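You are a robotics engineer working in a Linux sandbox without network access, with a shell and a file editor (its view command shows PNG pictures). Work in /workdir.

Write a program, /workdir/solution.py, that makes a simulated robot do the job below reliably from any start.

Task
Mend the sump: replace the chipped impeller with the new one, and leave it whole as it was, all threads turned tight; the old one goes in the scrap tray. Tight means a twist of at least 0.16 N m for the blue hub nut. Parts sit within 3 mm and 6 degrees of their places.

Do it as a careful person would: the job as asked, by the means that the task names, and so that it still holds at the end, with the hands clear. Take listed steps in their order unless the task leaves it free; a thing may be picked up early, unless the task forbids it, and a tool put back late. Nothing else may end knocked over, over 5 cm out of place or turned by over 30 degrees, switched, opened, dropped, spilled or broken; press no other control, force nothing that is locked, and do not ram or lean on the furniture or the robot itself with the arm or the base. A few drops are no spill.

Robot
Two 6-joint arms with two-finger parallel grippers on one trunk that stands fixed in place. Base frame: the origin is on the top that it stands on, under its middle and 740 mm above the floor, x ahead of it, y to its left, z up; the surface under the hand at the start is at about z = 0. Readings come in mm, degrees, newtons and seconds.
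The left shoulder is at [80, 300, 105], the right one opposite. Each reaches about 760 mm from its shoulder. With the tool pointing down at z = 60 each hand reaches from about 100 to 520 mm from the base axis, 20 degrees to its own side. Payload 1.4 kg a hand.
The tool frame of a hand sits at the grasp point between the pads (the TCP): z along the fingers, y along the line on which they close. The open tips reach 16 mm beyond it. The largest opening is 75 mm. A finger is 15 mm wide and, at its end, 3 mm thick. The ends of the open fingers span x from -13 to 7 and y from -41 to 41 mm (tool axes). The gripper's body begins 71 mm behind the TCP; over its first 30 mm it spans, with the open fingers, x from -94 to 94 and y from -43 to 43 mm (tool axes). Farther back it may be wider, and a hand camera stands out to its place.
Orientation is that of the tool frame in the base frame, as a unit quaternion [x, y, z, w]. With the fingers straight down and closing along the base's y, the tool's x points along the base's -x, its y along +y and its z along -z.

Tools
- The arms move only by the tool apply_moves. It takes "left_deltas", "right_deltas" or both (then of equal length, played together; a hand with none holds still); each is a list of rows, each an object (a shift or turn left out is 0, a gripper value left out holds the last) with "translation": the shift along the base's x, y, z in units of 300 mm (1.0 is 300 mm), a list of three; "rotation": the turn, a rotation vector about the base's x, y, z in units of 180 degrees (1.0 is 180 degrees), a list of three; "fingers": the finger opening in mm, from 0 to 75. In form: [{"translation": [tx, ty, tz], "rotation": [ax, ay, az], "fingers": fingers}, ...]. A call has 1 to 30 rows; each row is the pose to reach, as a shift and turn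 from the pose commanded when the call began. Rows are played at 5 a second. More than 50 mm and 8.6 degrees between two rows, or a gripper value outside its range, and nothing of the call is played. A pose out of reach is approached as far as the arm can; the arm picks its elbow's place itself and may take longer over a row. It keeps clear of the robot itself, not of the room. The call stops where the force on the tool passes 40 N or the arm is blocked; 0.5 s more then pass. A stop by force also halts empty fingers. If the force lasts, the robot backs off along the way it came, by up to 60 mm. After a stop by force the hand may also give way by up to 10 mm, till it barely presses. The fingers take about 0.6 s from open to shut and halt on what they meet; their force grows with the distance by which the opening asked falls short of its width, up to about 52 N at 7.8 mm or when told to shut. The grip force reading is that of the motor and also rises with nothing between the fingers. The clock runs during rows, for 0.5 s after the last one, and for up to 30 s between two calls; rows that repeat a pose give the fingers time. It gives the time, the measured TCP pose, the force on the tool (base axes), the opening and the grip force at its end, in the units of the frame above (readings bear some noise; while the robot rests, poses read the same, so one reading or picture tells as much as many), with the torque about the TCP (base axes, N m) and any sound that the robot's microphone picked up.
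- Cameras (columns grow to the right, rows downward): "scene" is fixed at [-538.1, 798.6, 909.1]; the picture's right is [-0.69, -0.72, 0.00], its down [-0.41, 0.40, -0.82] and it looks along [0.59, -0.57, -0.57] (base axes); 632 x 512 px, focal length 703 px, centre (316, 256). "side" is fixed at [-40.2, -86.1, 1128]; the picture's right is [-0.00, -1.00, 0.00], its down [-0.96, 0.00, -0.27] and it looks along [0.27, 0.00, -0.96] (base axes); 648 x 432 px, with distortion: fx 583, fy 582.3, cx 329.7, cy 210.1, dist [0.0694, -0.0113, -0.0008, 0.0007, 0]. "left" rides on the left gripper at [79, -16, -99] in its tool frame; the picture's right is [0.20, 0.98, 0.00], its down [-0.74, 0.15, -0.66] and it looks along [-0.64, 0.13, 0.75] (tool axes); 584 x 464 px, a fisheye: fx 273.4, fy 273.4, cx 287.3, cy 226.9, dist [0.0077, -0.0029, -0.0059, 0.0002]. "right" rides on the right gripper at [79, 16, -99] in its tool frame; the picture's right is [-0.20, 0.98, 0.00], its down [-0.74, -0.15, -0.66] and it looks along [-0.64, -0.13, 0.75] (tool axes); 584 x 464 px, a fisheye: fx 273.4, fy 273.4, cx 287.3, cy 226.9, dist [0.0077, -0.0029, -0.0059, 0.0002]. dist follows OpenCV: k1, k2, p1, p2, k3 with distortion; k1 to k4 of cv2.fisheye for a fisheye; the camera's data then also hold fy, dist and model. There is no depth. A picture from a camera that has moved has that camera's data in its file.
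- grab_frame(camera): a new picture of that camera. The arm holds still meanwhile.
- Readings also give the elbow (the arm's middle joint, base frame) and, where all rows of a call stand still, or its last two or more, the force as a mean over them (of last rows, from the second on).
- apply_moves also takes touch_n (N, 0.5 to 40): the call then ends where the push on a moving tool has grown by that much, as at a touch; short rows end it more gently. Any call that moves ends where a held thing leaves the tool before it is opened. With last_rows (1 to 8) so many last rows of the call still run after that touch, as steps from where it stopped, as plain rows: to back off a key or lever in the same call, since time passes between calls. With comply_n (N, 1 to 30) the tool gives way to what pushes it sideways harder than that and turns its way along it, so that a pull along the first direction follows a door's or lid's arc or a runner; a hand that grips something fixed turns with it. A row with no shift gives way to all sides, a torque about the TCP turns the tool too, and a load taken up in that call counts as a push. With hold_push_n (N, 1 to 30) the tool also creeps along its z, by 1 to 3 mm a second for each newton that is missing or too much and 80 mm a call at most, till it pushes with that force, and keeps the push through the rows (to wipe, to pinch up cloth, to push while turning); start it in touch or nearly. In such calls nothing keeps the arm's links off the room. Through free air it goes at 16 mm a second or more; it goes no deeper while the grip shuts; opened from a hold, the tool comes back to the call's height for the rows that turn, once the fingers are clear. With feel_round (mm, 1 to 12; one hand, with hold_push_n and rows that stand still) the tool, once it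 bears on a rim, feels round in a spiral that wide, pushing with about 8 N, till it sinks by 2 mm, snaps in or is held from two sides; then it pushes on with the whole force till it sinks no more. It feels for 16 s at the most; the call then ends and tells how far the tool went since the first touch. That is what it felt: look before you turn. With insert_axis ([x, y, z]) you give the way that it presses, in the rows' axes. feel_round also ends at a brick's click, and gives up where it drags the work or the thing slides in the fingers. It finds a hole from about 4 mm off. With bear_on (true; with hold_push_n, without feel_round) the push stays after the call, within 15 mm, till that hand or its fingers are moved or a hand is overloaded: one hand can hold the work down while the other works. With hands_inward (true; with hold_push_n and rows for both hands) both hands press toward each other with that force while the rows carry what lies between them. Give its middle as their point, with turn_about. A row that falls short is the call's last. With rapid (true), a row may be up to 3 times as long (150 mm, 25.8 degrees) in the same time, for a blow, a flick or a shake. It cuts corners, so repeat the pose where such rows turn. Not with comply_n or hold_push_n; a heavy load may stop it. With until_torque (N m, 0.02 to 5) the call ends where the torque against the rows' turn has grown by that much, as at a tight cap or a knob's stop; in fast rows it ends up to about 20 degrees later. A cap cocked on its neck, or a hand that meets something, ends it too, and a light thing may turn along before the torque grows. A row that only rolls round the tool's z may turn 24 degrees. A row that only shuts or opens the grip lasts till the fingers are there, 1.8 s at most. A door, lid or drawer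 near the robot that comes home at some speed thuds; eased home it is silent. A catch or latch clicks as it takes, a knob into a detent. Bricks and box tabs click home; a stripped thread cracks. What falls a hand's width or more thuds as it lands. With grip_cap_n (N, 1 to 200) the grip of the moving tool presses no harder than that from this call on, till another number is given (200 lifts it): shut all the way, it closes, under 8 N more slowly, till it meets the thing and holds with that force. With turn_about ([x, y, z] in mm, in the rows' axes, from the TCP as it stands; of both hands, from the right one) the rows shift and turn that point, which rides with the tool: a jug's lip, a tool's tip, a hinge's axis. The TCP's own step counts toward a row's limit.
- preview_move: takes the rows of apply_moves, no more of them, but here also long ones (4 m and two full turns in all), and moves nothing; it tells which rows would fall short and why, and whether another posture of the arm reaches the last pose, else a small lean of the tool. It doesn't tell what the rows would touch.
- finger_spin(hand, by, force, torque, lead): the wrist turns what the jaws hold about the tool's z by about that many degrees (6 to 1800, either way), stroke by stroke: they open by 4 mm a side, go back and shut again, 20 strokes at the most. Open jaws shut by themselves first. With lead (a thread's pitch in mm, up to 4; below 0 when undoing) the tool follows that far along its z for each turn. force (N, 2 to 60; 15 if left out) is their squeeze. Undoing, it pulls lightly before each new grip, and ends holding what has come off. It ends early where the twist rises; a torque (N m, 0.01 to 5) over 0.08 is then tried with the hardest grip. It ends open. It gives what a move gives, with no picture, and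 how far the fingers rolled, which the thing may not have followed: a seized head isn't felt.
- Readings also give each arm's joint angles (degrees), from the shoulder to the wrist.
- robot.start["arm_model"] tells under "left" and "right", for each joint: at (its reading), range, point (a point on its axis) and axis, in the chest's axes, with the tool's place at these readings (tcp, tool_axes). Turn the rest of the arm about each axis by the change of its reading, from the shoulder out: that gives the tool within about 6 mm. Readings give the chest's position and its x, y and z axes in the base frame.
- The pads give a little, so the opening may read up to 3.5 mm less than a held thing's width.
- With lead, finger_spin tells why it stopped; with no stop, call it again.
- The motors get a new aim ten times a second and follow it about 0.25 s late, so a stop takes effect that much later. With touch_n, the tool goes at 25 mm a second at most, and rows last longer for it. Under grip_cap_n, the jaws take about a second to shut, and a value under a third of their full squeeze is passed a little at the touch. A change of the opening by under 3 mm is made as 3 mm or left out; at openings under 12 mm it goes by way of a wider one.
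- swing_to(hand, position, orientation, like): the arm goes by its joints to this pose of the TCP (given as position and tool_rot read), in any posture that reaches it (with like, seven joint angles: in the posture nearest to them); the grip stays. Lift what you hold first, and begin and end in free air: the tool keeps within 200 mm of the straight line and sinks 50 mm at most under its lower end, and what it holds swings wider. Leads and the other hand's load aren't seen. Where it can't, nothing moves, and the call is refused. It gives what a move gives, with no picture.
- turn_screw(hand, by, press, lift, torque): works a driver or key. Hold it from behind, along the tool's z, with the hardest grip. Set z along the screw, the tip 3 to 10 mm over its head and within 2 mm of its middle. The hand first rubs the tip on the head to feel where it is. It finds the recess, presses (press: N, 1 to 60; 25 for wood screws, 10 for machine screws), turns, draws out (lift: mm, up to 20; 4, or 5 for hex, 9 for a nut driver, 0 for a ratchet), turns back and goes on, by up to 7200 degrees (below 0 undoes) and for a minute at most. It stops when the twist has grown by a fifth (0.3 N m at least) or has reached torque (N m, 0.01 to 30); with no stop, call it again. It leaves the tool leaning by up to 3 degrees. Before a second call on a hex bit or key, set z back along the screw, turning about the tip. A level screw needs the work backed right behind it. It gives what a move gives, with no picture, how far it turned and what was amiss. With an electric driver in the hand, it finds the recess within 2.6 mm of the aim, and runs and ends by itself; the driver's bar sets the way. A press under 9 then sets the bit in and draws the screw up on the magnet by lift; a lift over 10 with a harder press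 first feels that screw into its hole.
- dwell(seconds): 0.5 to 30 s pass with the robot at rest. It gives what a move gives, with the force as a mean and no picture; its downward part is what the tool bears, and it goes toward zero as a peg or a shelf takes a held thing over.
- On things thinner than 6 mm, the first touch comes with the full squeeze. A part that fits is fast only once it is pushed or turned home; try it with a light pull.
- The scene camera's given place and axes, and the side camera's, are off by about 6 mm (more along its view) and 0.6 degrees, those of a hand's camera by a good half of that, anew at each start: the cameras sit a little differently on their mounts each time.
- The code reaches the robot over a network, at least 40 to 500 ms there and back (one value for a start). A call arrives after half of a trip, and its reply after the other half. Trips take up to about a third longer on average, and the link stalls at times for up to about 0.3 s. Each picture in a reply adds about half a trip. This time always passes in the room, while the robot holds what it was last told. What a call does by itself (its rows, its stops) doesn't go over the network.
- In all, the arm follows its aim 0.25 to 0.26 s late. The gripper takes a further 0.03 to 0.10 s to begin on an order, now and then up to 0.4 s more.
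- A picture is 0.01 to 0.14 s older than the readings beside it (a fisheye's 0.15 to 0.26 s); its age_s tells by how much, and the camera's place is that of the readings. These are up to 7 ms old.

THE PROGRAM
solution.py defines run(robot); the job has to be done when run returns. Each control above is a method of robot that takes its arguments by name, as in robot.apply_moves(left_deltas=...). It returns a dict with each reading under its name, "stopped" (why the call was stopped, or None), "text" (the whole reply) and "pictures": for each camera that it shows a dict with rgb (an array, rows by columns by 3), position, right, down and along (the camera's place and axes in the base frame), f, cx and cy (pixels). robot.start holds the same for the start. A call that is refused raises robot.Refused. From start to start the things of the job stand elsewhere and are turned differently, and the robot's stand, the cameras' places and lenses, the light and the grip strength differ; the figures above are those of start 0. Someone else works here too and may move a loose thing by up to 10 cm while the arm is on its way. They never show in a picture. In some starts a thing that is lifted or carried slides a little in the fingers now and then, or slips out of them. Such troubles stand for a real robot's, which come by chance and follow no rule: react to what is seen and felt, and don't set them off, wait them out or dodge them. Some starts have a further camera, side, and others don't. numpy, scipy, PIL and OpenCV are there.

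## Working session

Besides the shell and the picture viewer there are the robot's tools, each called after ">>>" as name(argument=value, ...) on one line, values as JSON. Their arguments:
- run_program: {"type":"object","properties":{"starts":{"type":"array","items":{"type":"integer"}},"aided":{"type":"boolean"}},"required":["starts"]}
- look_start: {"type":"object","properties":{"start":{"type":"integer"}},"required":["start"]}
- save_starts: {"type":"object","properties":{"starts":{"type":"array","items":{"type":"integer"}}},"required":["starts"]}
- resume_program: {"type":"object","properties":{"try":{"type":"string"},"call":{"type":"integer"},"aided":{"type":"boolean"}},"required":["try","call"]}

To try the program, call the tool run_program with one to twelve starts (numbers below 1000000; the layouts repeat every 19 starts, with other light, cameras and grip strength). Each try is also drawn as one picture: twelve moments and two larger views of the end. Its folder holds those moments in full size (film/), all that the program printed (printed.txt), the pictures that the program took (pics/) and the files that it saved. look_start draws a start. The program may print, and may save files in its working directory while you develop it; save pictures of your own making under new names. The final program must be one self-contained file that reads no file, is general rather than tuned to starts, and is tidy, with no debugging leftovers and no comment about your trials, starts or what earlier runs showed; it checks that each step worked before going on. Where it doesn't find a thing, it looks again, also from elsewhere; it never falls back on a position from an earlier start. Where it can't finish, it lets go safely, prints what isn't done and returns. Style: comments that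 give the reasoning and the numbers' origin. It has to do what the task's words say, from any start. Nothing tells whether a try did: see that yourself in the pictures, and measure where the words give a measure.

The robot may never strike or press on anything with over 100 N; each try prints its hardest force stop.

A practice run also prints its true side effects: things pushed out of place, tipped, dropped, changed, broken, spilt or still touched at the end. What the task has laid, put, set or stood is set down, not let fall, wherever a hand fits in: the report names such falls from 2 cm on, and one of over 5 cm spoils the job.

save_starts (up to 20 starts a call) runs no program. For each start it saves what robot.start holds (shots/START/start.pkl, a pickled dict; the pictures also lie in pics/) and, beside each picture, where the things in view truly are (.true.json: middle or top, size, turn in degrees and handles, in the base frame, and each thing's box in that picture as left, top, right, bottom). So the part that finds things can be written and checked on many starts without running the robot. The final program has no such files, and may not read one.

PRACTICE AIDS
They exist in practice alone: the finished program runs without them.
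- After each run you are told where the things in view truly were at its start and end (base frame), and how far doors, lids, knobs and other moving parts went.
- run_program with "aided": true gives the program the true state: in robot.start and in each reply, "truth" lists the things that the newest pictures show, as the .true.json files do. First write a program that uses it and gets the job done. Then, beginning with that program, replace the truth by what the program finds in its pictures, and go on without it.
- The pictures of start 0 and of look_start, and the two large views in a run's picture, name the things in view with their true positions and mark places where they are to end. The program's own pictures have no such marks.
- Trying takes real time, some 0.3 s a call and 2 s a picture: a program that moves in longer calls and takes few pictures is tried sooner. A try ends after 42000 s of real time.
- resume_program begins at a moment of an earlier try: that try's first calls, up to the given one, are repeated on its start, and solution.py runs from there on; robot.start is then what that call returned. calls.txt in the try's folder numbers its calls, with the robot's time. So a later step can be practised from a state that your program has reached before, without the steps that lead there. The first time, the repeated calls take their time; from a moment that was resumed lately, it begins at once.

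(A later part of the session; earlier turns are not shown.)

>>> run_program(starts=[701,702,703,704,705,706,707,708,709,710,711,712], aided=false)

```text
start 701: the program ran to its end; ended at 1155 s after 604 calls; force stops 0; side effects: none; picture: runs/050_start701/film.png
truly, at the start (base frame, mm): new impeller middle [97.0, 154.0, 11.0], turned 62.0 degrees; filter screen middle [233.0, 10.0, 83.0], turned -90.0 degrees; spare spray arm middle [233.0, 10.0, 104.0], turned -90.0 degrees; blue hub nut middle [233.0, 10.0, 125.0], turned -90.0 degrees; scrap tray top [285.0, -296.0, 4.0], turned 57.0 degrees; sump leaflet middle [490.0, -344.0, 133.0], turned -91.0 degrees; scrap tray middle [285.0, -296.0, 13.0], turned -123.0 degrees; white key cap middle [298.0, 400.0, 14.0], turned -95.0 degrees; purple key cap middle [298.0, 460.0, 14.0], turned -85.0 degrees; thumb nut middle [368.0, 490.0, 8.0], turned -90.0 degrees; panel fascia middle [183.0, 425.0, 21.0], turned -92.0 degrees; red key cap middle [298.0, 520.0, 14.0], turned -100.0 degrees; thumb nut middle [368.0, 560.0, 8.0], turned -90.0 degrees; green key cap middle [298.0, 580.0, 14.0], turned -80.0 degrees
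truly, at the end (base frame, mm): new impeller middle [233.0, -36.0, 58.0], turned 137.0 degrees; filter screen middle [233.0, 10.0, 83.0], turned -90.0 degrees; spare spray arm middle [232.0, 10.0, 104.0], turned -90.0 degrees; blue hub nut middle [233.0, 10.0, 125.0], turned 12.0 degrees; chipped impeller middle [286.0, -298.0, 15.0], turned -108.0 degrees; scrap tray top [285.0, -296.0, 4.0], turned 57.0 degrees; white key cap middle [298.0, 400.0, 14.0], turned -95.0 degrees; scrap tray middle [285.0, -296.0, 13.0], turned -123.0 degrees; panel fascia middle [183.0, 425.0, 21.0], turned -92.0 degrees; purple key cap middle [298.0, 460.0, 14.0], turned -85.0 degrees; sump leaflet middle [490.0, -344.0, 133.0], turned -91.0 degrees; red key cap middle [298.0, 520.0, 14.0], turned -100.0 degrees; thumb nut middle [368.0, 490.0, 8.0], turned -90.0 degrees; green key cap middle [298.0, 580.0, 14.0], turned -80.0 degrees; thumb nut middle [368.0, 560.0, 8.0], turned -90.0 degrees; grey bonnet middle [123.0, -650.0, 30.0], turned -90.0 degrees
The sump is mended.

start 702: the program ran to its end; ended at 1025 s after 602 calls; force stops 0; side effects: none; picture: runs/050_start702/film.png
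truly, at the start (base frame, mm): new impeller middle [287.0, 244.0, 11.0], turned -105.0 degrees; filter screen middle [283.0, 110.0, 83.0], turned -90.0 degrees; spare spray arm middle [283.0, 110.0, 104.0], turned -90.0 degrees; blue hub nut middle [283.0, 110.0, 125.0], turned -90.0 degrees; scrap tray top [300.0, -169.0, 4.0], turned 83.0 degrees; scrap tray middle [300.0, -169.0, 13.0], turned -97.0 degrees; sump leaflet middle [549.0, -135.0, 133.0], turned -88.0 degrees; white key cap middle [348.0, 500.0, 14.0], turned -95.0 degrees; purple key cap middle [348.0, 560.0, 14.0], turned -85.0 degrees; panel fascia middle [233.0, 525.0, 21.0], turned -92.0 degrees; thumb nut middle [418.0, 590.0, 8.0], turned -90.0 degrees; red key cap middle [348.0, 620.0, 14.0], turned -100.0 degrees; thumb nut middle [418.0, 660.0, 8.0], turned -90.0 degrees; green key cap middle [348.0, 680.0, 14.0], turned -80.0 degrees; grey bonnet middle [173.0, -635.0, 30.0], turned -90.0 degrees; steel plunger middle [83.0, -568.0, 25.0], turned -90.0 degrees
truly, at the end (base frame, mm): new impeller middle [283.0, 64.0, 58.0], turned -75.0 degrees; filter screen middle [283.0, 110.0, 83.0], turned -90.0 degrees; spare spray arm middle [283.0, 110.0, 104.0], turned -90.0 degrees; blue hub nut middle [283.0, 110.0, 125.0], turned 18.0 degrees; chipped impeller middle [301.0, -171.0, 15.0], turned -22.0 degrees; scrap tray top [300.0, -169.0, 4.0], turned 83.0 degrees; panel fascia middle [233.0, 525.0, 21.0], turned -92.0 degrees; white key cap middle [348.0, 500.0, 14.0], turned -95.0 degrees; scrap tray middle [300.0, -169.0, 13.0], turned -97.0 degrees; grey bonnet middle [173.0, -550.0, 30.0], turned -90.0 degrees; purple key cap middle [348.0, 560.0, 14.0], turned -85.0 degrees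; steel plunger middle [83.0, -568.0, 25.0], turned -90.0 degrees; grey bonnet middle [173.0, -635.0, 30.0], turned -90.0 degrees; plunger block middle [83.0, -590.0, 8.0], turned -90.0 degrees; steel plunger middle [83.0, -612.0, 25.0], turned -90.0 degrees; sump leaflet middle [549.0, -135.0, 133.0], turned -88.0 degrees
The sump is mended.

start 703: the program ran to its end; ended at 1179 s after 601 calls; force stops 0; side effects: none; picture: runs/050_start703/film.png
truly, at the start (base frame, mm): new impeller middle [83.0, 150.0, 11.0], turned 133.0 degrees; filter screen middle [283.0, 60.0, 83.0], turned -90.0 degrees; spare spray arm middle [283.0, 60.0, 104.0], turned -90.0 degrees; blue hub nut middle [283.0, 60.0, 125.0], turned -90.0 degrees; scrap tray top [314.0, -146.0, 4.0], turned 109.0 degrees; sump leaflet middle [506.0, -240.0, 133.0], turned -89.0 degrees; white key cap middle [348.0, 450.0, 14.0], turned -95.0 degrees; scrap tray middle [314.0, -146.0, 13.0], turned -71.0 degrees; purple key cap middle [348.0, 510.0, 14.0], turned -85.0 degrees; panel fascia middle [233.0, 475.0, 21.0], turned -92.0 degrees; thumb nut middle [418.0, 540.0, 8.0], turned -90.0 degrees; red key cap middle [348.0, 570.0, 14.0], turned -100.0 degrees; thumb nut middle [418.0, 610.0, 8.0], turned -90.0 degrees; green key cap middle [348.0, 630.0, 14.0], turned -80.0 degrees; grey bonnet middle [173.0, -600.0, 30.0], turned -90.0 degrees
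truly, at the end (base frame, mm): new impeller middle [283.0, 14.0, 58.0], turned -136.0 degrees; filter screen middle [283.0, 60.0, 83.0], turned -90.0 degrees; spare spray arm middle [283.0, 61.0, 104.0], turned -90.0 degrees; blue hub nut middle [283.0, 60.0, 125.0], turned 28.0 degrees; chipped impeller middle [318.0, -146.0, 15.0], turned -71.0 degrees; scrap tray top [314.0, -146.0, 4.0], turned 109.0 degrees; panel fascia middle [233.0, 475.0, 21.0], turned -92.0 degrees; white key cap middle [348.0, 450.0, 14.0], turned -95.0 degrees; purple key cap middle [348.0, 510.0, 14.0], turned -85.0 degrees; sump leaflet middle [506.0, -240.0, 133.0], turned -89.0 degrees; scrap tray middle [314.0, -146.0, 13.0], turned -71.0 degrees; red key cap middle [348.0, 570.0, 14.0], turned -100.0 degrees; thumb nut middle [418.0, 540.0, 8.0], turned -90.0 degrees; grey bonnet middle [173.0, -600.0, 30.0], turned -90.0 degrees; green key cap middle [348.0, 630.0, 14.0], turned -80.0 degrees; thumb nut middle [418.0, 610.0, 8.0], turned -90.0 degrees
The sump is mended.

start 704: the program ran to its end; ended at 1075 s after 574 calls; force stops 0; side effects: none; picture: runs/050_start704/film.png
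truly, at the start (base frame, mm): new impeller middle [311.0, 137.0, 11.0], turned -41.0 degrees; filter screen middle [233.0, -40.0, 83.0], turned -90.0 degrees; spare spray arm middle [233.0, -40.0, 104.0], turned -90.0 degrees; blue hub nut middle [233.0, -40.0, 125.0], turned -90.0 degrees; scrap tray top [238.0, -238.0, 4.0], turned 103.0 degrees; scrap tray middle [238.0, -238.0, 13.0], turned -77.0 degrees; white key cap middle [298.0, 350.0, 14.0], turned -95.0 degrees; sump leaflet middle [478.0, -366.0, 133.0], turned -86.0 degrees; thumb nut middle [368.0, 440.0, 8.0], turned -90.0 degrees; purple key cap middle [298.0, 410.0, 14.0], turned -85.0 degrees; red key cap middle [298.0, 470.0, 14.0], turned -100.0 degrees; thumb nut middle [368.0, 510.0, 8.0], turned -90.0 degrees; panel fascia middle [183.0, 375.0, 21.0], turned -92.0 degrees; green key cap middle [298.0, 530.0, 14.0], turned -80.0 degrees; panel leaflet middle [522.0, 700.0, 133.0], turned -90.0 degrees
truly, at the end (base frame, mm): new impeller middle [233.0, -86.0, 58.0], turned 4.0 degrees; debris cup middle [233.0, 6.0, 57.0], turned -90.0 degrees; filter screen middle [234.0, -40.0, 83.0], turned -90.0 degrees; spare spray arm middle [233.0, -40.0, 104.0], turned -90.0 degrees; blue hub nut middle [233.0, -40.0, 125.0], turned 27.0 degrees; chipped impeller middle [243.0, -238.0, 15.0], turned -92.0 degrees; scrap tray top [238.0, -238.0, 4.0], turned 103.0 degrees; white key cap middle [298.0, 350.0, 14.0], turned -95.0 degrees; purple key cap middle [298.0, 410.0, 14.0], turned -85.0 degrees; panel fascia middle [183.0, 375.0, 21.0], turned -92.0 degrees; red key cap middle [298.0, 470.0, 14.0], turned -100.0 degrees; scrap tray middle [238.0, -238.0, 13.0], turned -77.0 degrees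; thumb nut middle [368.0, 440.0, 8.0], turned -90.0 degrees; sump leaflet middle [478.0, -366.0, 133.0], turned -86.0 degrees; green key cap middle [298.0, 530.0, 14.0], turned -80.0 degrees; thumb nut middle [368.0, 510.0, 8.0], turned -90.0 degrees
The sump is mended.

start 705: the program ran to its end; ended at 868 s after 580 calls; force stops 0; side effects: none; picture: runs/050_start705/film.png
truly, at the start (base frame, mm): new impeller middle [248.0, 273.0, 11.0], turned 157.0 degrees; filter screen middle [283.0, 60.0, 83.0], turned -90.0 degrees; spare spray arm middle [283.0, 60.0, 104.0], turned -90.0 degrees; blue hub nut middle [283.0, 60.0, 125.0], turned -90.0 degrees; scrap tray top [245.0, -247.0, 4.0], turned 63.0 degrees; sump leaflet middle [552.0, -264.0, 133.0], turned -86.0 degrees; white key cap middle [348.0, 450.0, 14.0], turned -95.0 degrees; scrap tray middle [245.0, -247.0, 13.0], turned -117.0 degrees; purple key cap middle [348.0, 510.0, 14.0], turned -85.0 degrees; panel fascia middle [233.0, 475.0, 21.0], turned -92.0 degrees; thumb nut middle [418.0, 540.0, 8.0], turned -90.0 degrees; red key cap middle [348.0, 570.0, 14.0], turned -100.0 degrees; thumb nut middle [418.0, 610.0, 8.0], turned -90.0 degrees; green key cap middle [348.0, 630.0, 14.0], turned -80.0 degrees; grey bonnet middle [173.0, -600.0, 30.0], turned -90.0 degrees
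truly, at the end (base frame, mm): new impeller middle [283.0, 14.0, 58.0], turned -174.0 degrees; filter screen middle [283.0, 60.0, 83.0], turned -90.0 degrees; spare spray arm middle [283.0, 61.0, 104.0], turned -90.0 degrees; blue hub nut middle [283.0, 60.0, 125.0], turned 3.0 degrees; chipped impeller middle [248.0, -248.0, 15.0], turned -87.0 degrees; scrap tray top [245.0, -247.0, 4.0], turned 63.0 degrees; white key cap middle [348.0, 450.0, 14.0], turned -95.0 degrees; panel fascia middle [233.0, 475.0, 21.0], turned -92.0 degrees; scrap tray middle [245.0, -247.0, 13.0], turned -117.0 degrees; purple key cap middle [348.0, 510.0, 14.0], turned -85.0 degrees; red key cap middle [348.0, 570.0, 14.0], turned -100.0 degrees; thumb nut middle [418.0, 540.0, 8.0], turned -90.0 degrees; sump leaflet middle [552.0, -264.0, 133.0], turned -86.0 degrees; grey bonnet middle [173.0, -600.0, 30.0], turned -90.0 degrees; green key cap middle [348.0, 630.0, 14.0], turned -80.0 degrees; thumb nut middle [418.0, 610.0, 8.0], turned -90.0 degrees
The sump is mended.

start 706: the program ran to its end; ended at 1110 s after 611 calls; force stops 0; side effects: none; picture: runs/050_start706/film.png
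truly, at the start (base frame, mm): new impeller middle [446.0, 260.0, 11.0], turned -143.0 degrees; filter screen middle [333.0, 60.0, 83.0], turned -90.0 degrees; spare spray arm middle [333.0, 60.0, 104.0], turned -90.0 degrees; blue hub nut middle [333.0, 60.0, 125.0], turned -90.0 degrees; scrap tray top [271.0, -165.0, 4.0], turned 112.0 degrees; white key cap middle [398.0, 450.0, 14.0], turned -95.0 degrees; scrap tray middle [271.0, -165.0, 13.0], turned -68.0 degrees; panel fascia middle [283.0, 475.0, 21.0], turned -92.0 degrees; purple key cap middle [398.0, 510.0, 14.0], turned -85.0 degrees; sump leaflet middle [596.0, -158.0, 133.0], turned -96.0 degrees; thumb nut middle [468.0, 540.0, 8.0], turned -90.0 degrees; red key cap middle [398.0, 570.0, 14.0], turned -100.0 degrees; thumb nut middle [468.0, 610.0, 8.0], turned -90.0 degrees; green key cap middle [398.0, 630.0, 14.0], turned -80.0 degrees; grey bonnet middle [223.0, -600.0, 30.0], turned -90.0 degrees; steel plunger middle [133.0, -618.0, 25.0], turned -90.0 degrees
truly, at the end (base frame, mm): new impeller middle [333.0, 14.0, 58.0], turned -129.0 degrees; filter screen middle [333.0, 60.0, 83.0], turned -90.0 degrees; spare spray arm middle [333.0, 60.0, 104.0], turned -90.0 degrees; blue hub nut middle [333.0, 60.0, 125.0], turned 27.0 degrees; chipped impeller middle [273.0, -166.0, 15.0], turned -67.0 degrees; scrap tray top [271.0, -165.0, 4.0], turned 112.0 degrees; panel fascia middle [283.0, 475.0, 21.0], turned -92.0 degrees; white key cap middle [398.0, 450.0, 14.0], turned -95.0 degrees; scrap tray middle [271.0, -165.0, 13.0], turned -68.0 degrees; purple key cap middle [398.0, 510.0, 14.0], turned -85.0 degrees; grey bonnet middle [223.0, -600.0, 30.0], turned -90.0 degrees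; red key cap middle [398.0, 570.0, 14.0], turned -100.0 degrees; thumb nut middle [468.0, 540.0, 8.0], turned -90.0 degrees; steel plunger middle [133.0, -618.0, 25.0], turned -90.0 degrees; green key cap middle [398.0, 630.0, 14.0], turned -80.0 degrees; plunger block middle [133.0, -640.0, 8.0], turned -90.0 degrees
The sump is mended.

start 707: the program ran to its end; ended at 982 s after 593 calls; force stops 0; side effects: none; picture: runs/050_start707/film.png
truly, at the start (base frame, mm): new impeller middle [109.0, -22.0, 11.0], turned -22.0 degrees; filter screen middle [333.0, -90.0, 83.0], turned -90.0 degrees; spare spray arm middle [333.0, -90.0, 104.0], turned -90.0 degrees; blue hub nut middle [333.0, -90.0, 125.0], turned -90.0 degrees; scrap tray top [331.0, -361.0, 4.0], turned 59.0 degrees; white key cap middle [398.0, 300.0, 14.0], turned -95.0 degrees; purple key cap middle [398.0, 360.0, 14.0], turned -85.0 degrees; scrap tray middle [331.0, -361.0, 13.0], turned -121.0 degrees; panel fascia middle [283.0, 325.0, 21.0], turned -92.0 degrees; thumb nut middle [468.0, 390.0, 8.0], turned -90.0 degrees; red key cap middle [398.0, 420.0, 14.0], turned -100.0 degrees; sump leaflet middle [569.0, -304.0, 133.0], turned -83.0 degrees; thumb nut middle [468.0, 460.0, 8.0], turned -90.0 degrees; green key cap middle [398.0, 480.0, 14.0], turned -80.0 degrees; panel leaflet middle [622.0, 650.0, 133.0], turned -90.0 degrees
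truly, at the end (base frame, mm): new impeller middle [333.0, -136.0, 58.0], turned -83.0 degrees; filter screen middle [333.0, -90.0, 83.0], turned -90.0 degrees; spare spray arm middle [333.0, -90.0, 104.0], turned -90.0 degrees; blue hub nut middle [333.0, -90.0, 125.0], turned 37.0 degrees; chipped impeller middle [335.0, -365.0, 15.0], turned -121.0 degrees; scrap tray top [331.0, -361.0, 4.0], turned 59.0 degrees; panel fascia middle [283.0, 325.0, 21.0], turned -92.0 degrees; scrap tray middle [331.0, -361.0, 13.0], turned -121.0 degrees; purple key cap middle [398.0, 360.0, 14.0], turned -85.0 degrees; white key cap middle [398.0, 300.0, 14.0], turned -95.0 degrees; red key cap middle [398.0, 420.0, 14.0], turned -100.0 degrees; green key cap middle [398.0, 480.0, 14.0], turned -80.0 degrees; thumb nut middle [468.0, 390.0, 8.0], turned -90.0 degrees; thumb nut middle [468.0, 460.0, 8.0], turned -90.0 degrees; sump leaflet middle [569.0, -304.0, 133.0], turned -83.0 degrees; grey bonnet middle [223.0, -750.0, 30.0], turned -90.0 degrees
That went wrong: the fingers missed the hub nut.
The sump is mended.

start 708: the program ran to its end; ended at 1036 s after 595 calls; force stops 0; side effects: none; picture: runs/050_start708/film.png
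truly, at the start (base frame, mm): new impeller middle [64.0, 130.0, 11.0], turned 98.0 degrees; filter screen middle [233.0, 10.0, 83.0], turned -90.0 degrees; spare spray arm middle [233.0, 10.0, 104.0], turned -90.0 degrees; blue hub nut middle [233.0, 10.0, 125.0], turned -90.0 degrees; scrap tray top [238.0, -254.0, 4.0], turned 110.0 degrees; scrap tray middle [238.0, -254.0, 13.0], turned -70.0 degrees; white key cap middle [298.0, 400.0, 14.0], turned -95.0 degrees; sump leaflet middle [471.0, -210.0, 133.0], turned -88.0 degrees; purple key cap middle [298.0, 460.0, 14.0], turned -85.0 degrees; thumb nut middle [368.0, 490.0, 8.0], turned -90.0 degrees; panel fascia middle [183.0, 425.0, 21.0], turned -92.0 degrees; red key cap middle [298.0, 520.0, 14.0], turned -100.0 degrees; thumb nut middle [368.0, 560.0, 8.0], turned -90.0 degrees; green key cap middle [298.0, 580.0, 14.0], turned -80.0 degrees; grey bonnet middle [123.0, -650.0, 30.0], turned -90.0 degrees
truly, at the end (base frame, mm): new impeller middle [233.0, -36.0, 58.0], turned -36.0 degrees; filter screen middle [233.0, 9.0, 83.0], turned -90.0 degrees; spare spray arm middle [233.0, 10.0, 104.0], turned -90.0 degrees; blue hub nut middle [233.0, 10.0, 125.0], turned 11.0 degrees; chipped impeller middle [240.0, -254.0, 15.0], turned -85.0 degrees; scrap tray top [238.0, -254.0, 4.0], turned 110.0 degrees; white key cap middle [298.0, 400.0, 14.0], turned -95.0 degrees; panel fascia middle [183.0, 425.0, 21.0], turned -92.0 degrees; purple key cap middle [298.0, 460.0, 14.0], turned -85.0 degrees; scrap tray middle [238.0, -254.0, 13.0], turned -70.0 degrees; red key cap middle [298.0, 520.0, 14.0], turned -100.0 degrees; thumb nut middle [368.0, 490.0, 8.0], turned -90.0 degrees; sump leaflet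 middle [471.0, -210.0, 133.0], turned -88.0 degrees; green key cap middle [298.0, 580.0, 14.0], turned -80.0 degrees; thumb nut middle [368.0, 560.0, 8.0], turned -90.0 degrees; grey bonnet middle [123.0, -650.0, 30.0], turned -90.0 degrees
The sump is mended.

start 709: the program ran to its end; ended at 1099 s after 593 calls; force stops 0; side effects: none; picture: runs/050_start709/film.png
truly, at the start (base frame, mm): new impeller middle [176.0, 212.0, 11.0], turned 53.0 degrees; filter screen middle [283.0, 60.0, 83.0], turned -90.0 degrees; spare spray arm middle [283.0, 60.0, 104.0], turned -90.0 degrees; blue hub nut middle [283.0, 60.0, 125.0], turned -90.0 degrees; scrap tray top [233.0, -224.0, 4.0], turned 61.0 degrees; sump leaflet middle [549.0, -280.0, 133.0], turned -88.0 degrees; white key cap middle [348.0, 450.0, 14.0], turned -95.0 degrees; scrap tray middle [233.0, -224.0, 13.0], turned -119.0 degrees; purple key cap middle [348.0, 510.0, 14.0], turned -85.0 degrees; panel fascia middle [233.0, 475.0, 21.0], turned -92.0 degrees; thumb nut middle [418.0, 540.0, 8.0], turned -90.0 degrees; red key cap middle [348.0, 570.0, 14.0], turned -100.0 degrees; thumb nut middle [418.0, 610.0, 8.0], turned -90.0 degrees; green key cap middle [348.0, 630.0, 14.0], turned -80.0 degrees; grey bonnet middle [173.0, -600.0, 30.0], turned -90.0 degrees
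truly, at the end (base frame, mm): new impeller middle [283.0, 14.0, 58.0], turned 68.0 degrees; filter screen middle [283.0, 61.0, 83.0], turned -90.0 degrees; spare spray arm middle [284.0, 60.0, 104.0], turned -90.0 degrees; blue hub nut middle [283.0, 60.0, 125.0], turned 19.0 degrees; chipped impeller middle [232.0, -226.0, 15.0], turned -74.0 degrees; scrap tray top [233.0, -224.0, 4.0], turned 61.0 degrees; panel fascia middle [233.0, 475.0, 21.0], turned -92.0 degrees; white key cap middle [348.0, 450.0, 14.0], turned -95.0 degrees; scrap tray middle [233.0, -224.0, 13.0], turned -119.0 degrees; purple key cap middle [348.0, 510.0, 14.0], turned -85.0 degrees; sump leaflet middle [549.0, -280.0, 133.0], turned -88.0 degrees; red key cap middle [348.0, 570.0, 14.0], turned -100.0 degrees; thumb nut middle [418.0, 540.0, 8.0], turned -90.0 degrees; grey bonnet middle [173.0, -600.0, 30.0], turned -90.0 degrees; green key cap middle [348.0, 630.0, 14.0], turned -80.0 degrees; thumb nut middle [418.0, 610.0, 8.0], turned -90.0 degrees
The sump is mended.

start 710: the program ran to its end; ended at 1050 s after 604 calls; force stops 0; side effects: none; picture: runs/050_start710/film.png
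truly, at the start (base frame, mm): new impeller middle [224.0, 183.0, 11.0], turned -132.0 degrees; filter screen middle [233.0, 10.0, 83.0], turned -90.0 degrees; spare spray arm middle [233.0, 10.0, 104.0], turned -90.0 degrees; blue hub nut middle [233.0, 10.0, 125.0], turned -90.0 degrees; scrap tray top [234.0, -231.0, 4.0], turned 85.0 degrees; sump leaflet middle [479.0, -322.0, 133.0], turned -95.0 degrees; white key cap middle [298.0, 400.0, 14.0], turned -95.0 degrees; scrap tray middle [234.0, -231.0, 13.0], turned -95.0 degrees; purple key cap middle [298.0, 460.0, 14.0], turned -85.0 degrees; thumb nut middle [368.0, 490.0, 8.0], turned -90.0 degrees; panel fascia middle [183.0, 425.0, 21.0], turned -92.0 degrees; red key cap middle [298.0, 520.0, 14.0], turned -100.0 degrees; thumb nut middle [368.0, 560.0, 8.0], turned -90.0 degrees; green key cap middle [298.0, 580.0, 14.0], turned -80.0 degrees
truly, at the end (base frame, mm): new impeller middle [233.0, -36.0, 58.0], turned -88.0 degrees; filter screen middle [233.0, 10.0, 83.0], turned -90.0 degrees; spare spray arm middle [233.0, 10.0, 104.0], turned -90.0 degrees; blue hub nut middle [233.0, 10.0, 125.0], turned 12.0 degrees; chipped impeller middle [236.0, -233.0, 15.0], turned -79.0 degrees; scrap tray top [234.0, -232.0, 4.0], turned 85.0 degrees; white key cap middle [298.0, 400.0, 14.0], turned -95.0 degrees; panel fascia middle [183.0, 425.0, 21.0], turned -92.0 degrees; purple key cap middle [298.0, 460.0, 14.0], turned -85.0 degrees; scrap tray middle [234.0, -232.0, 13.0], turned -95.0 degrees; sump leaflet middle [479.0, -322.0, 133.0], turned -95.0 degrees; red key cap middle [298.0, 520.0, 14.0], turned -100.0 degrees; thumb nut middle [368.0, 490.0, 8.0], turned -90.0 degrees; green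 key cap middle [298.0, 580.0, 14.0], turned -80.0 degrees; thumb nut middle [368.0, 560.0, 8.0], turned -90.0 degrees; grey bonnet middle [123.0, -650.0, 30.0], turned -90.0 degrees
The sump is mended.

start 711: the program ran to its end; ended at 1143 s after 568 calls; force stops 0; side effects: none; picture: runs/050_start711/film.png
truly, at the start (base frame, mm): new impeller middle [100.0, 114.0, 11.0], turned -22.0 degrees; filter screen middle [333.0, 10.0, 83.0], turned -90.0 degrees; spare spray arm middle [333.0, 10.0, 104.0], turned -90.0 degrees; blue hub nut middle [333.0, 10.0, 125.0], turned -90.0 degrees; scrap tray top [297.0, -162.0, 4.0], turned 87.0 degrees; white key cap middle [398.0, 400.0, 14.0], turned -95.0 degrees; purple key cap middle [398.0, 460.0, 14.0], turned -85.0 degrees; panel fascia middle [283.0, 425.0, 21.0], turned -92.0 degrees; scrap tray middle [297.0, -162.0, 13.0], turned -93.0 degrees; sump leaflet middle [603.0, -225.0, 133.0], turned -94.0 degrees; thumb nut middle [468.0, 490.0, 8.0], turned -90.0 degrees; red key cap middle [398.0, 520.0, 14.0], turned -100.0 degrees; thumb nut middle [468.0, 560.0, 8.0], turned -90.0 degrees; green key cap middle [398.0, 580.0, 14.0], turned -80.0 degrees; grey bonnet middle [223.0, -650.0, 30.0], turned -90.0 degrees
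truly, at the end (base frame, mm): new impeller middle [333.0, -36.0, 58.0], turned -97.0 degrees; filter screen middle [333.0, 9.0, 83.0], turned -90.0 degrees; spare spray arm middle [333.0, 9.0, 104.0], turned -90.0 degrees; blue hub nut middle [333.0, 10.0, 125.0], turned 29.0 degrees; chipped impeller middle [301.0, -162.0, 15.0], turned -78.0 degrees; scrap tray top [297.0, -162.0, 4.0], turned 87.0 degrees; panel fascia middle [283.0, 425.0, 21.0], turned -92.0 degrees; white key cap middle [398.0, 400.0, 14.0], turned -95.0 degrees; purple key cap middle [398.0, 460.0, 14.0], turned -85.0 degrees; scrap tray middle [297.0, -162.0, 13.0], turned -93.0 degrees; red key cap middle [398.0, 520.0, 14.0], turned -100.0 degrees; thumb nut middle [468.0, 490.0, 8.0], turned -90.0 degrees; thumb nut middle [468.0, 560.0, 8.0], turned -90.0 degrees; grey bonnet middle [223.0, -650.0, 30.0], turned -90.0 degrees; sump leaflet middle [603.0, -225.0, 133.0], turned -94.0 degrees; steel plunger middle [133.0, -668.0, 25.0], turned -90.0 degrees
The sump is mended.

start 712: the program ran to its end; ended at 1146 s after 623 calls; force stops 0; side effects: none; picture: runs/050_start712/film.png
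truly, at the start (base frame, mm): new impeller middle [143.0, 201.0, 11.0], turned 73.0 degrees; filter screen middle [333.0, 10.0, 83.0], turned -90.0 degrees; spare spray arm middle [333.0, 10.0, 104.0], turned -90.0 degrees; blue hub nut middle [333.0, 10.0, 125.0], turned -90.0 degrees; scrap tray top [387.0, -288.0, 4.0], turned 90.0 degrees; scrap tray middle [387.0, -288.0, 13.0], turned -90.0 degrees; white key cap middle [398.0, 400.0, 14.0], turned -95.0 degrees; sump leaflet middle [579.0, -276.0, 133.0], turned -93.0 degrees; purple key cap middle [398.0, 460.0, 14.0], turned -85.0 degrees; panel fascia middle [283.0, 425.0, 21.0], turned -92.0 degrees; thumb nut middle [468.0, 490.0, 8.0], turned -90.0 degrees; red key cap middle [398.0, 520.0, 14.0], turned -100.0 degrees; thumb nut middle [468.0, 560.0, 8.0], turned -90.0 degrees; green key cap middle [398.0, 580.0, 14.0], turned -80.0 degrees; grey bonnet middle [223.0, -650.0, 30.0], turned -90.0 degrees
truly, at the end (base frame, mm): new impeller middle [333.0, -36.0, 58.0], turned 87.0 degrees; filter screen middle [333.0, 10.0, 83.0], turned -90.0 degrees; spare spray arm middle [334.0, 10.0, 104.0], turned -90.0 degrees; blue hub nut middle [333.0, 10.0, 125.0], turned 26.0 degrees; chipped impeller middle [389.0, -288.0, 15.0], turned -105.0 degrees; scrap tray top [387.0, -288.0, 4.0], turned 90.0 degrees; panel fascia middle [283.0, 425.0, 21.0], turned -92.0 degrees; scrap tray middle [387.0, -288.0, 13.0], turned -90.0 degrees; white key cap middle [398.0, 400.0, 14.0], turned -95.0 degrees; purple key cap middle [398.0, 460.0, 14.0], turned -85.0 degrees; red key cap middle [398.0, 520.0, 14.0], turned -100.0 degrees; thumb nut middle [468.0, 490.0, 8.0], turned -90.0 degrees; sump leaflet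 middle [579.0, -276.0, 133.0], turned -93.0 degrees; green key cap middle [398.0, 580.0, 14.0], turned -80.0 degrees; thumb nut middle [468.0, 560.0, 8.0], turned -90.0 degrees; grey bonnet middle [223.0, -650.0, 30.0], turned -90.0 degrees
The sump is mended.
```

```bash
cd /workdir; cmp solution.py dev/bak/solution_050.py && echo same; ls runs/050_start707 runs/050_start707/film; head -5 runs/050_start707/calls.txt | cut -c1-300; cat runs/050_start707/printed.txt | head
```

```text
same
runs/050_start707:
calls.txt
film
film.png
pics
printed.txt
solution.py

runs/050_start707/film:
00_0s.png
01_37s.png
02_77s.png
03_104s.png
04_150s.png
05_227s.png
06_321s.png
07_446s.png
08_615s.png
09_720s.png
10_847s.png
11_982s.png
1 2.0 s apply_moves
2 3.9 s apply_moves
3 6.6 s apply_moves
4 7.7 s dwell
5 7.8 s grab_frame
That went wrong: the fingers missed the hub nut.
The sump is mended.
```

View /workdir/runs/050_start707/film.png

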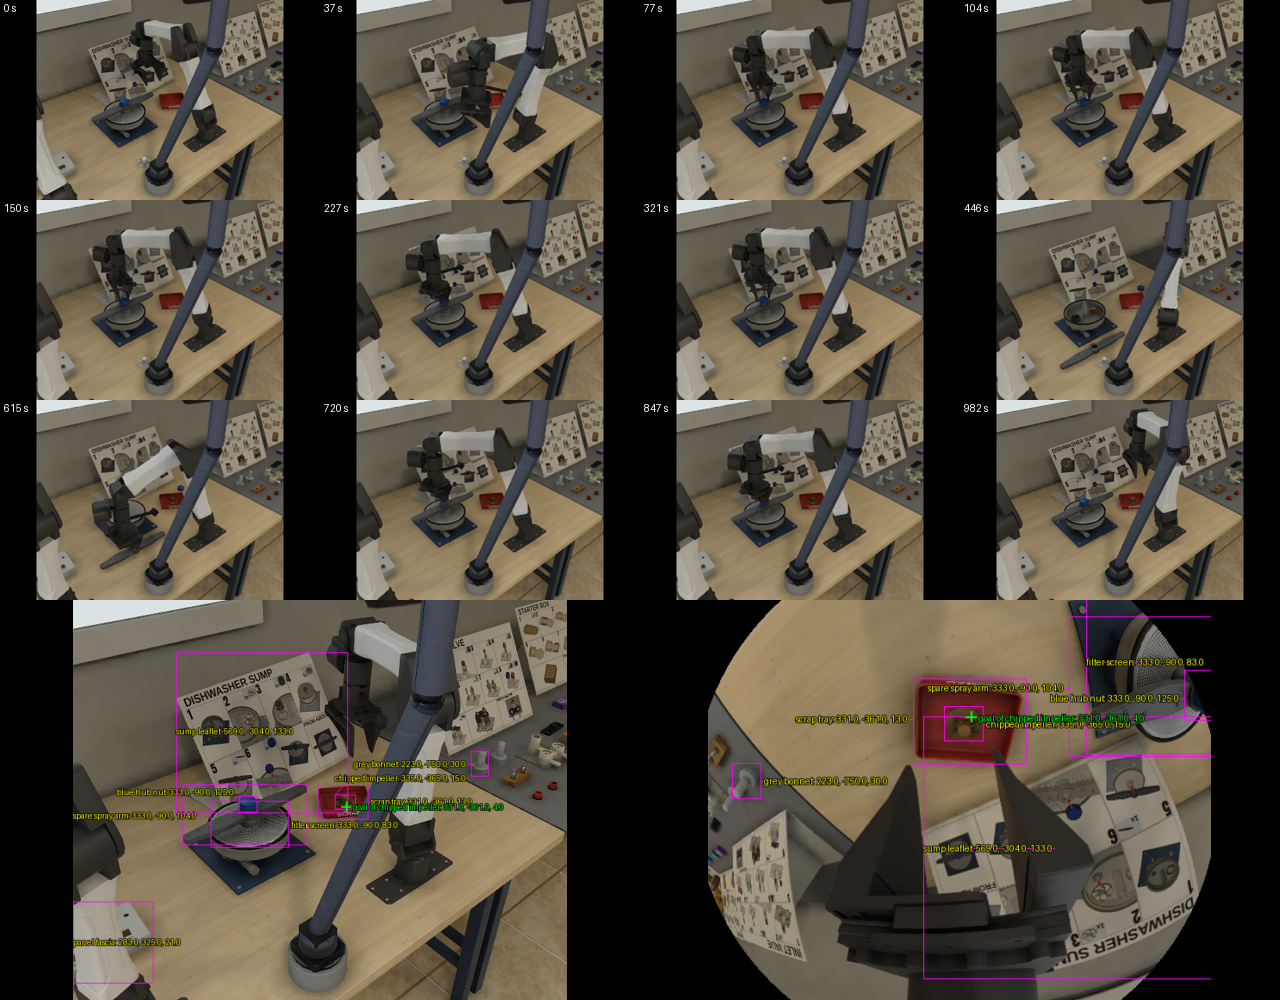

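```bash
cd /workdir; python3 - <<'EOF'
import cv2,glob,numpy as np
ims=[]
for s in range(701,713):
    im=cv2.imread(sorted(glob.glob(f'/workdir/runs/050_start{s}/film/11_*.png'))[0])
    im=cv2.resize(im,(474,384),interpolation=cv2.INTER_AREA)
    cv2.putText(im,str(s),(8,24),0,0.8,(0,255,255),2); ims.append(im)
cv2.imwrite('/tmp/m.png',np.vstack([np.hstack(ims[i:i+4]) for i in (0,4,8)]))
EOF
awk '{print $1,$2,$4}' runs/050_start707/calls.txt | awk '$3=="grab_frame"{printf "%s@%s ",$1,$2}'; echo; ls runs/050_start707/pics | head -100 | tr '\n' ' '
```

```text
5@7.8 8@12.2 11@16.3 14@20.6 17@24.6 20@28.8 23@33.1 26@37.2 29@41.5 32@45.4 44@54.0 52@66.5 161@344.8 164@351.3 173@360.4 178@369.4 186@382.6 197@392.6 200@399.0 209@410.5 213@418.6 221@430.1 231@440.2 234@447.6 243@456.9 251@468.5 267@482.5 271@487.5 274@490.7 282@498.8 290@510.2 303@521.8 306@527.4 313@533.1 337@554.5 345@565.3 356@575.3 359@582.7 364@586.7 378@599.4 386@613.1 396@622.1 399@628.9 404@635.0 431@660.5 439@672.1 454@690.2 462@700.3 472@709.4 475@716.6 483@722.8 592@977.2 
000_left.json 000_left.png 000_right.json 000_right.png 000_scene.json 000_scene.png 000_side.json 000_side.png 006_left.json 006_left.png 010_left.json 010_left.png 013_left.json 013_left.png 017_left.json 017_left.png 021_left.json 021_left.png 024_right.json 024_right.png 028_right.json 028_right.png 032_right.json 032_right.png 035_right.json 035_right.png 039_right.json 039_right.png 052_right.json 052_right.png 062_right.json 062_right.png 196_right.json 196_right.png 199_right.json 199_right.png 209_right.json 209_right.png 214_right.json 214_right.png 223_right.json 223_right.png 234_right.json 234_right.png 237_right.json 237_right.png 247_right.json 247_right.png 251_right.json 251_right.png 260_right.json 260_right.png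 270_right.json 270_right.png 274_right.json 274_right.png 283_right.json 283_right.png 291_right.json 291_right.png 308_right.json 308_right.png 312_right.json 312_right.png 315_right.json 315_right.png 324_right.json 324_right.png 332_right.json 332_right.png 345_right.json 345_right.png 349_right.json 349_right.png 356_right.json 356_right.png 381_right.json 381_right.png 389_right.json 389_right.png 400_right.json 400_right.png 403_right.json 403_right.png 409_right.json 409_right.png 423_right.json 423_right.png 431_right.json 431_right.png 442_right.json 442_right.png 445_right.json 445_right.png 450_right.json 450_right.png 478_right.json 478_right.png 486_right.json 486_right.png 
```

View /tmp/m.png

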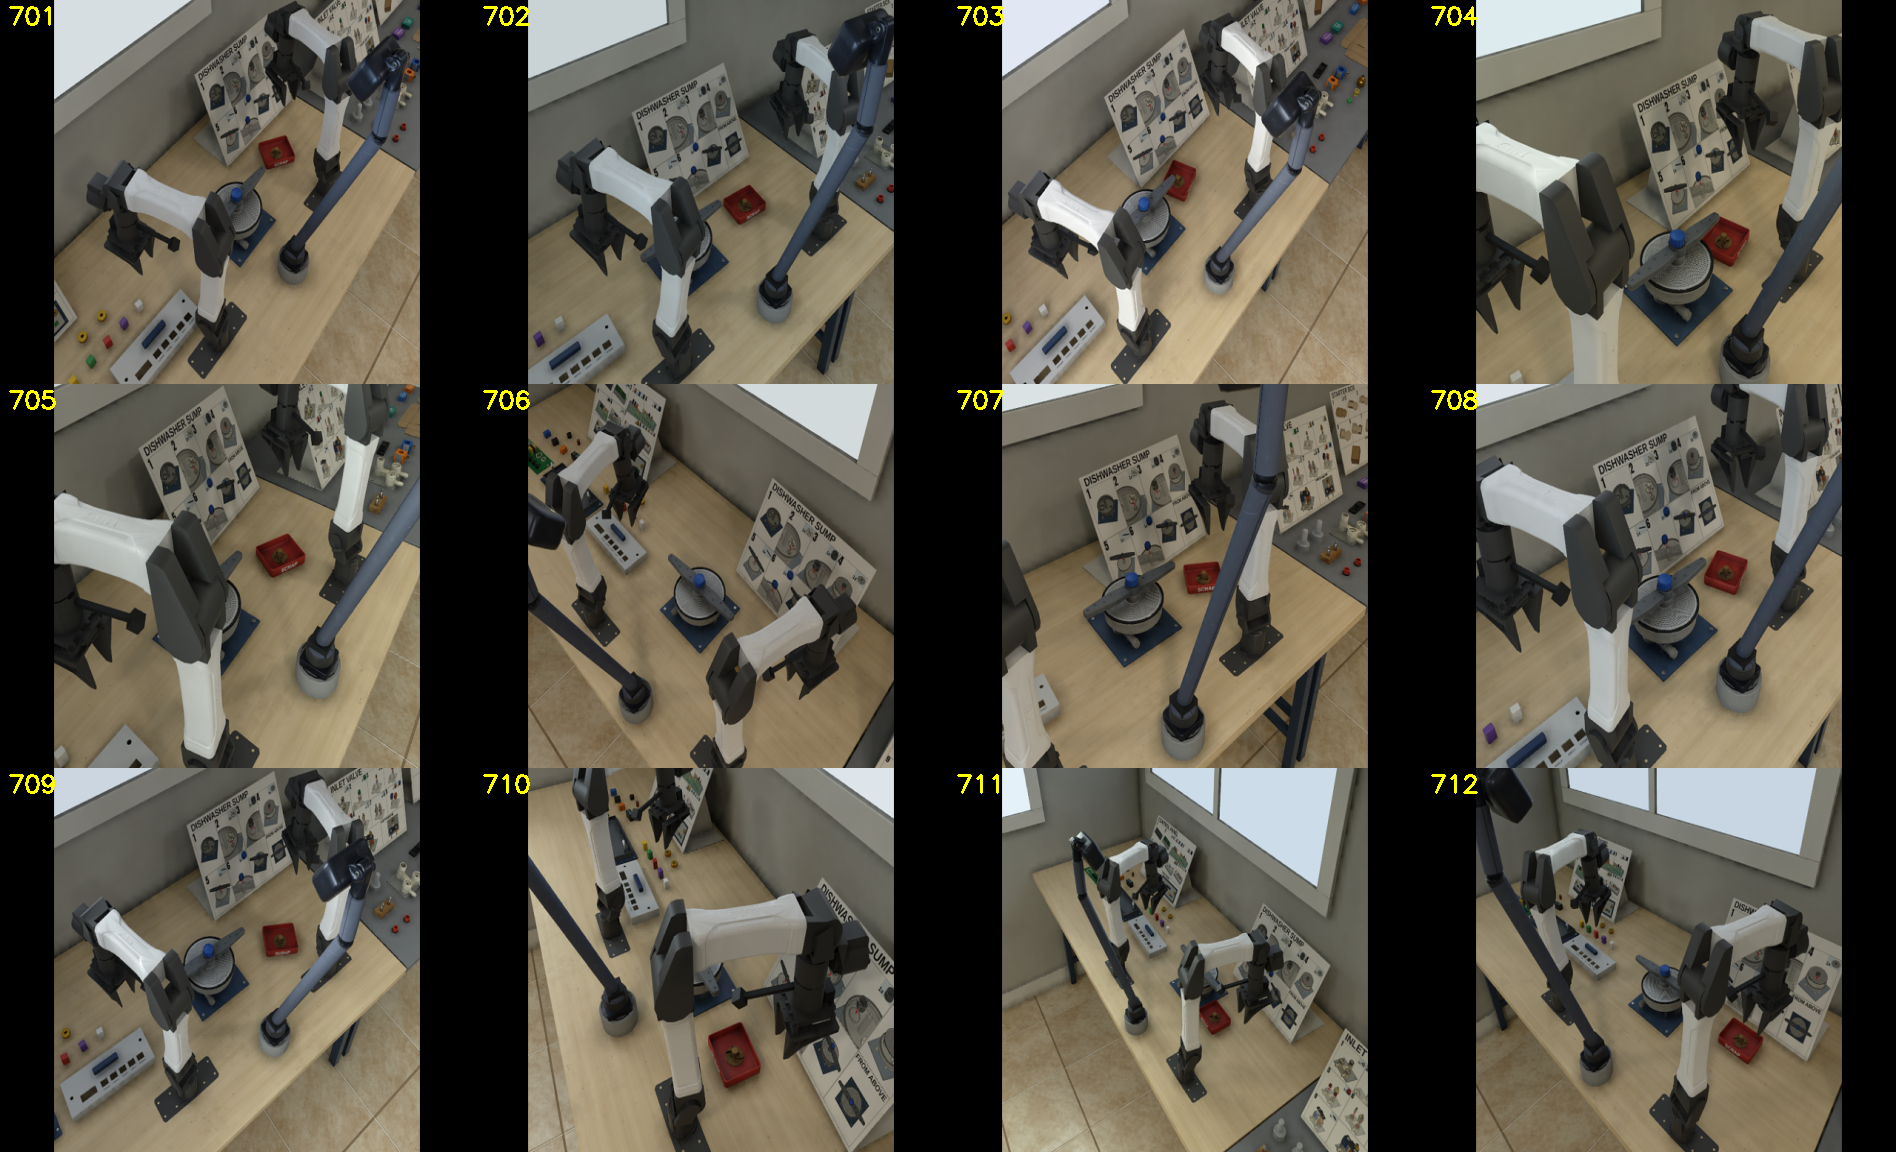

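```bash
cd /workdir; python3 - <<'EOF'
import cv2,glob,numpy as np
ims=[]
for s in range(701,713):
    f=sorted(glob.glob(f'/workdir/runs/050_start{s}/pics/*.png'))[-1]
    im=cv2.resize(cv2.imread(f),(438,348),interpolation=cv2.INTER_AREA)
    cv2.putText(im,str(s),(8,24),0,0.8,(0,255,255),2); ims.append(im)
cv2.imwrite('/tmp/m.png',np.vstack([np.hstack(ims[i:i+4]) for i in (0,4,8)]))
fs=sorted(glob.glob('/workdir/runs/050_start707/pics/*.png'))
sel=[fs[18]]+fs[-8:-3]; print(sel)
ims=[]
for f in sel:
    im=cv2.imread(f); cv2.putText(im,f.split('/')[-1],(8,24),0,0.7,(0,255,255),2); ims.append(im)
cv2.imwrite('/tmp/m2.png',np.vstack([np.hstack(ims[i:i+3]) for i in (0,3)]))
EOF
sed -n 431,463p runs/050_start707/calls.txt | tr '\n' ';'
```

```text
['/workdir/runs/050_start707/pics/209_right.png', '/workdir/runs/050_start707/pics/478_right.png', '/workdir/runs/050_start707/pics/486_right.png', '/workdir/runs/050_start707/pics/502_right.png', '/workdir/runs/050_start707/pics/510_right.png', '/workdir/runs/050_start707/pics/520_right.png']
431 660.5 s grab_frame;432 665.1 s apply_moves;433 666.4 s apply_moves;434 667.4 s apply_moves;435 667.9 s preview_move;436 668.1 s preview_move;437 670.9 s apply_moves;438 672.0 s dwell;439 672.1 s grab_frame;440 672.4 s preview_move;441 673.8 s apply_moves;442 674.6 s apply_moves;443 675.5 s apply_moves;444 676.6 s apply_moves;445 679.0 s apply_moves;446 680.5 s apply_moves;447 683.3 s apply_moves;448 684.3 s apply_moves;449 685.4 s apply_moves;450 685.9 s preview_move;451 686.1 s preview_move;452 688.9 s apply_moves;453 690.0 s dwell;454 690.2 s grab_frame;455 693.2 s apply_moves;456 694.2 s apply_moves;457 695.2 s apply_moves;458 695.7 s preview_move;459 695.9 s preview_move;460 699.1 s apply_moves;461 700.2 s dwell;462 700.3 s grab_frame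;463 700.5 s preview_move;
```

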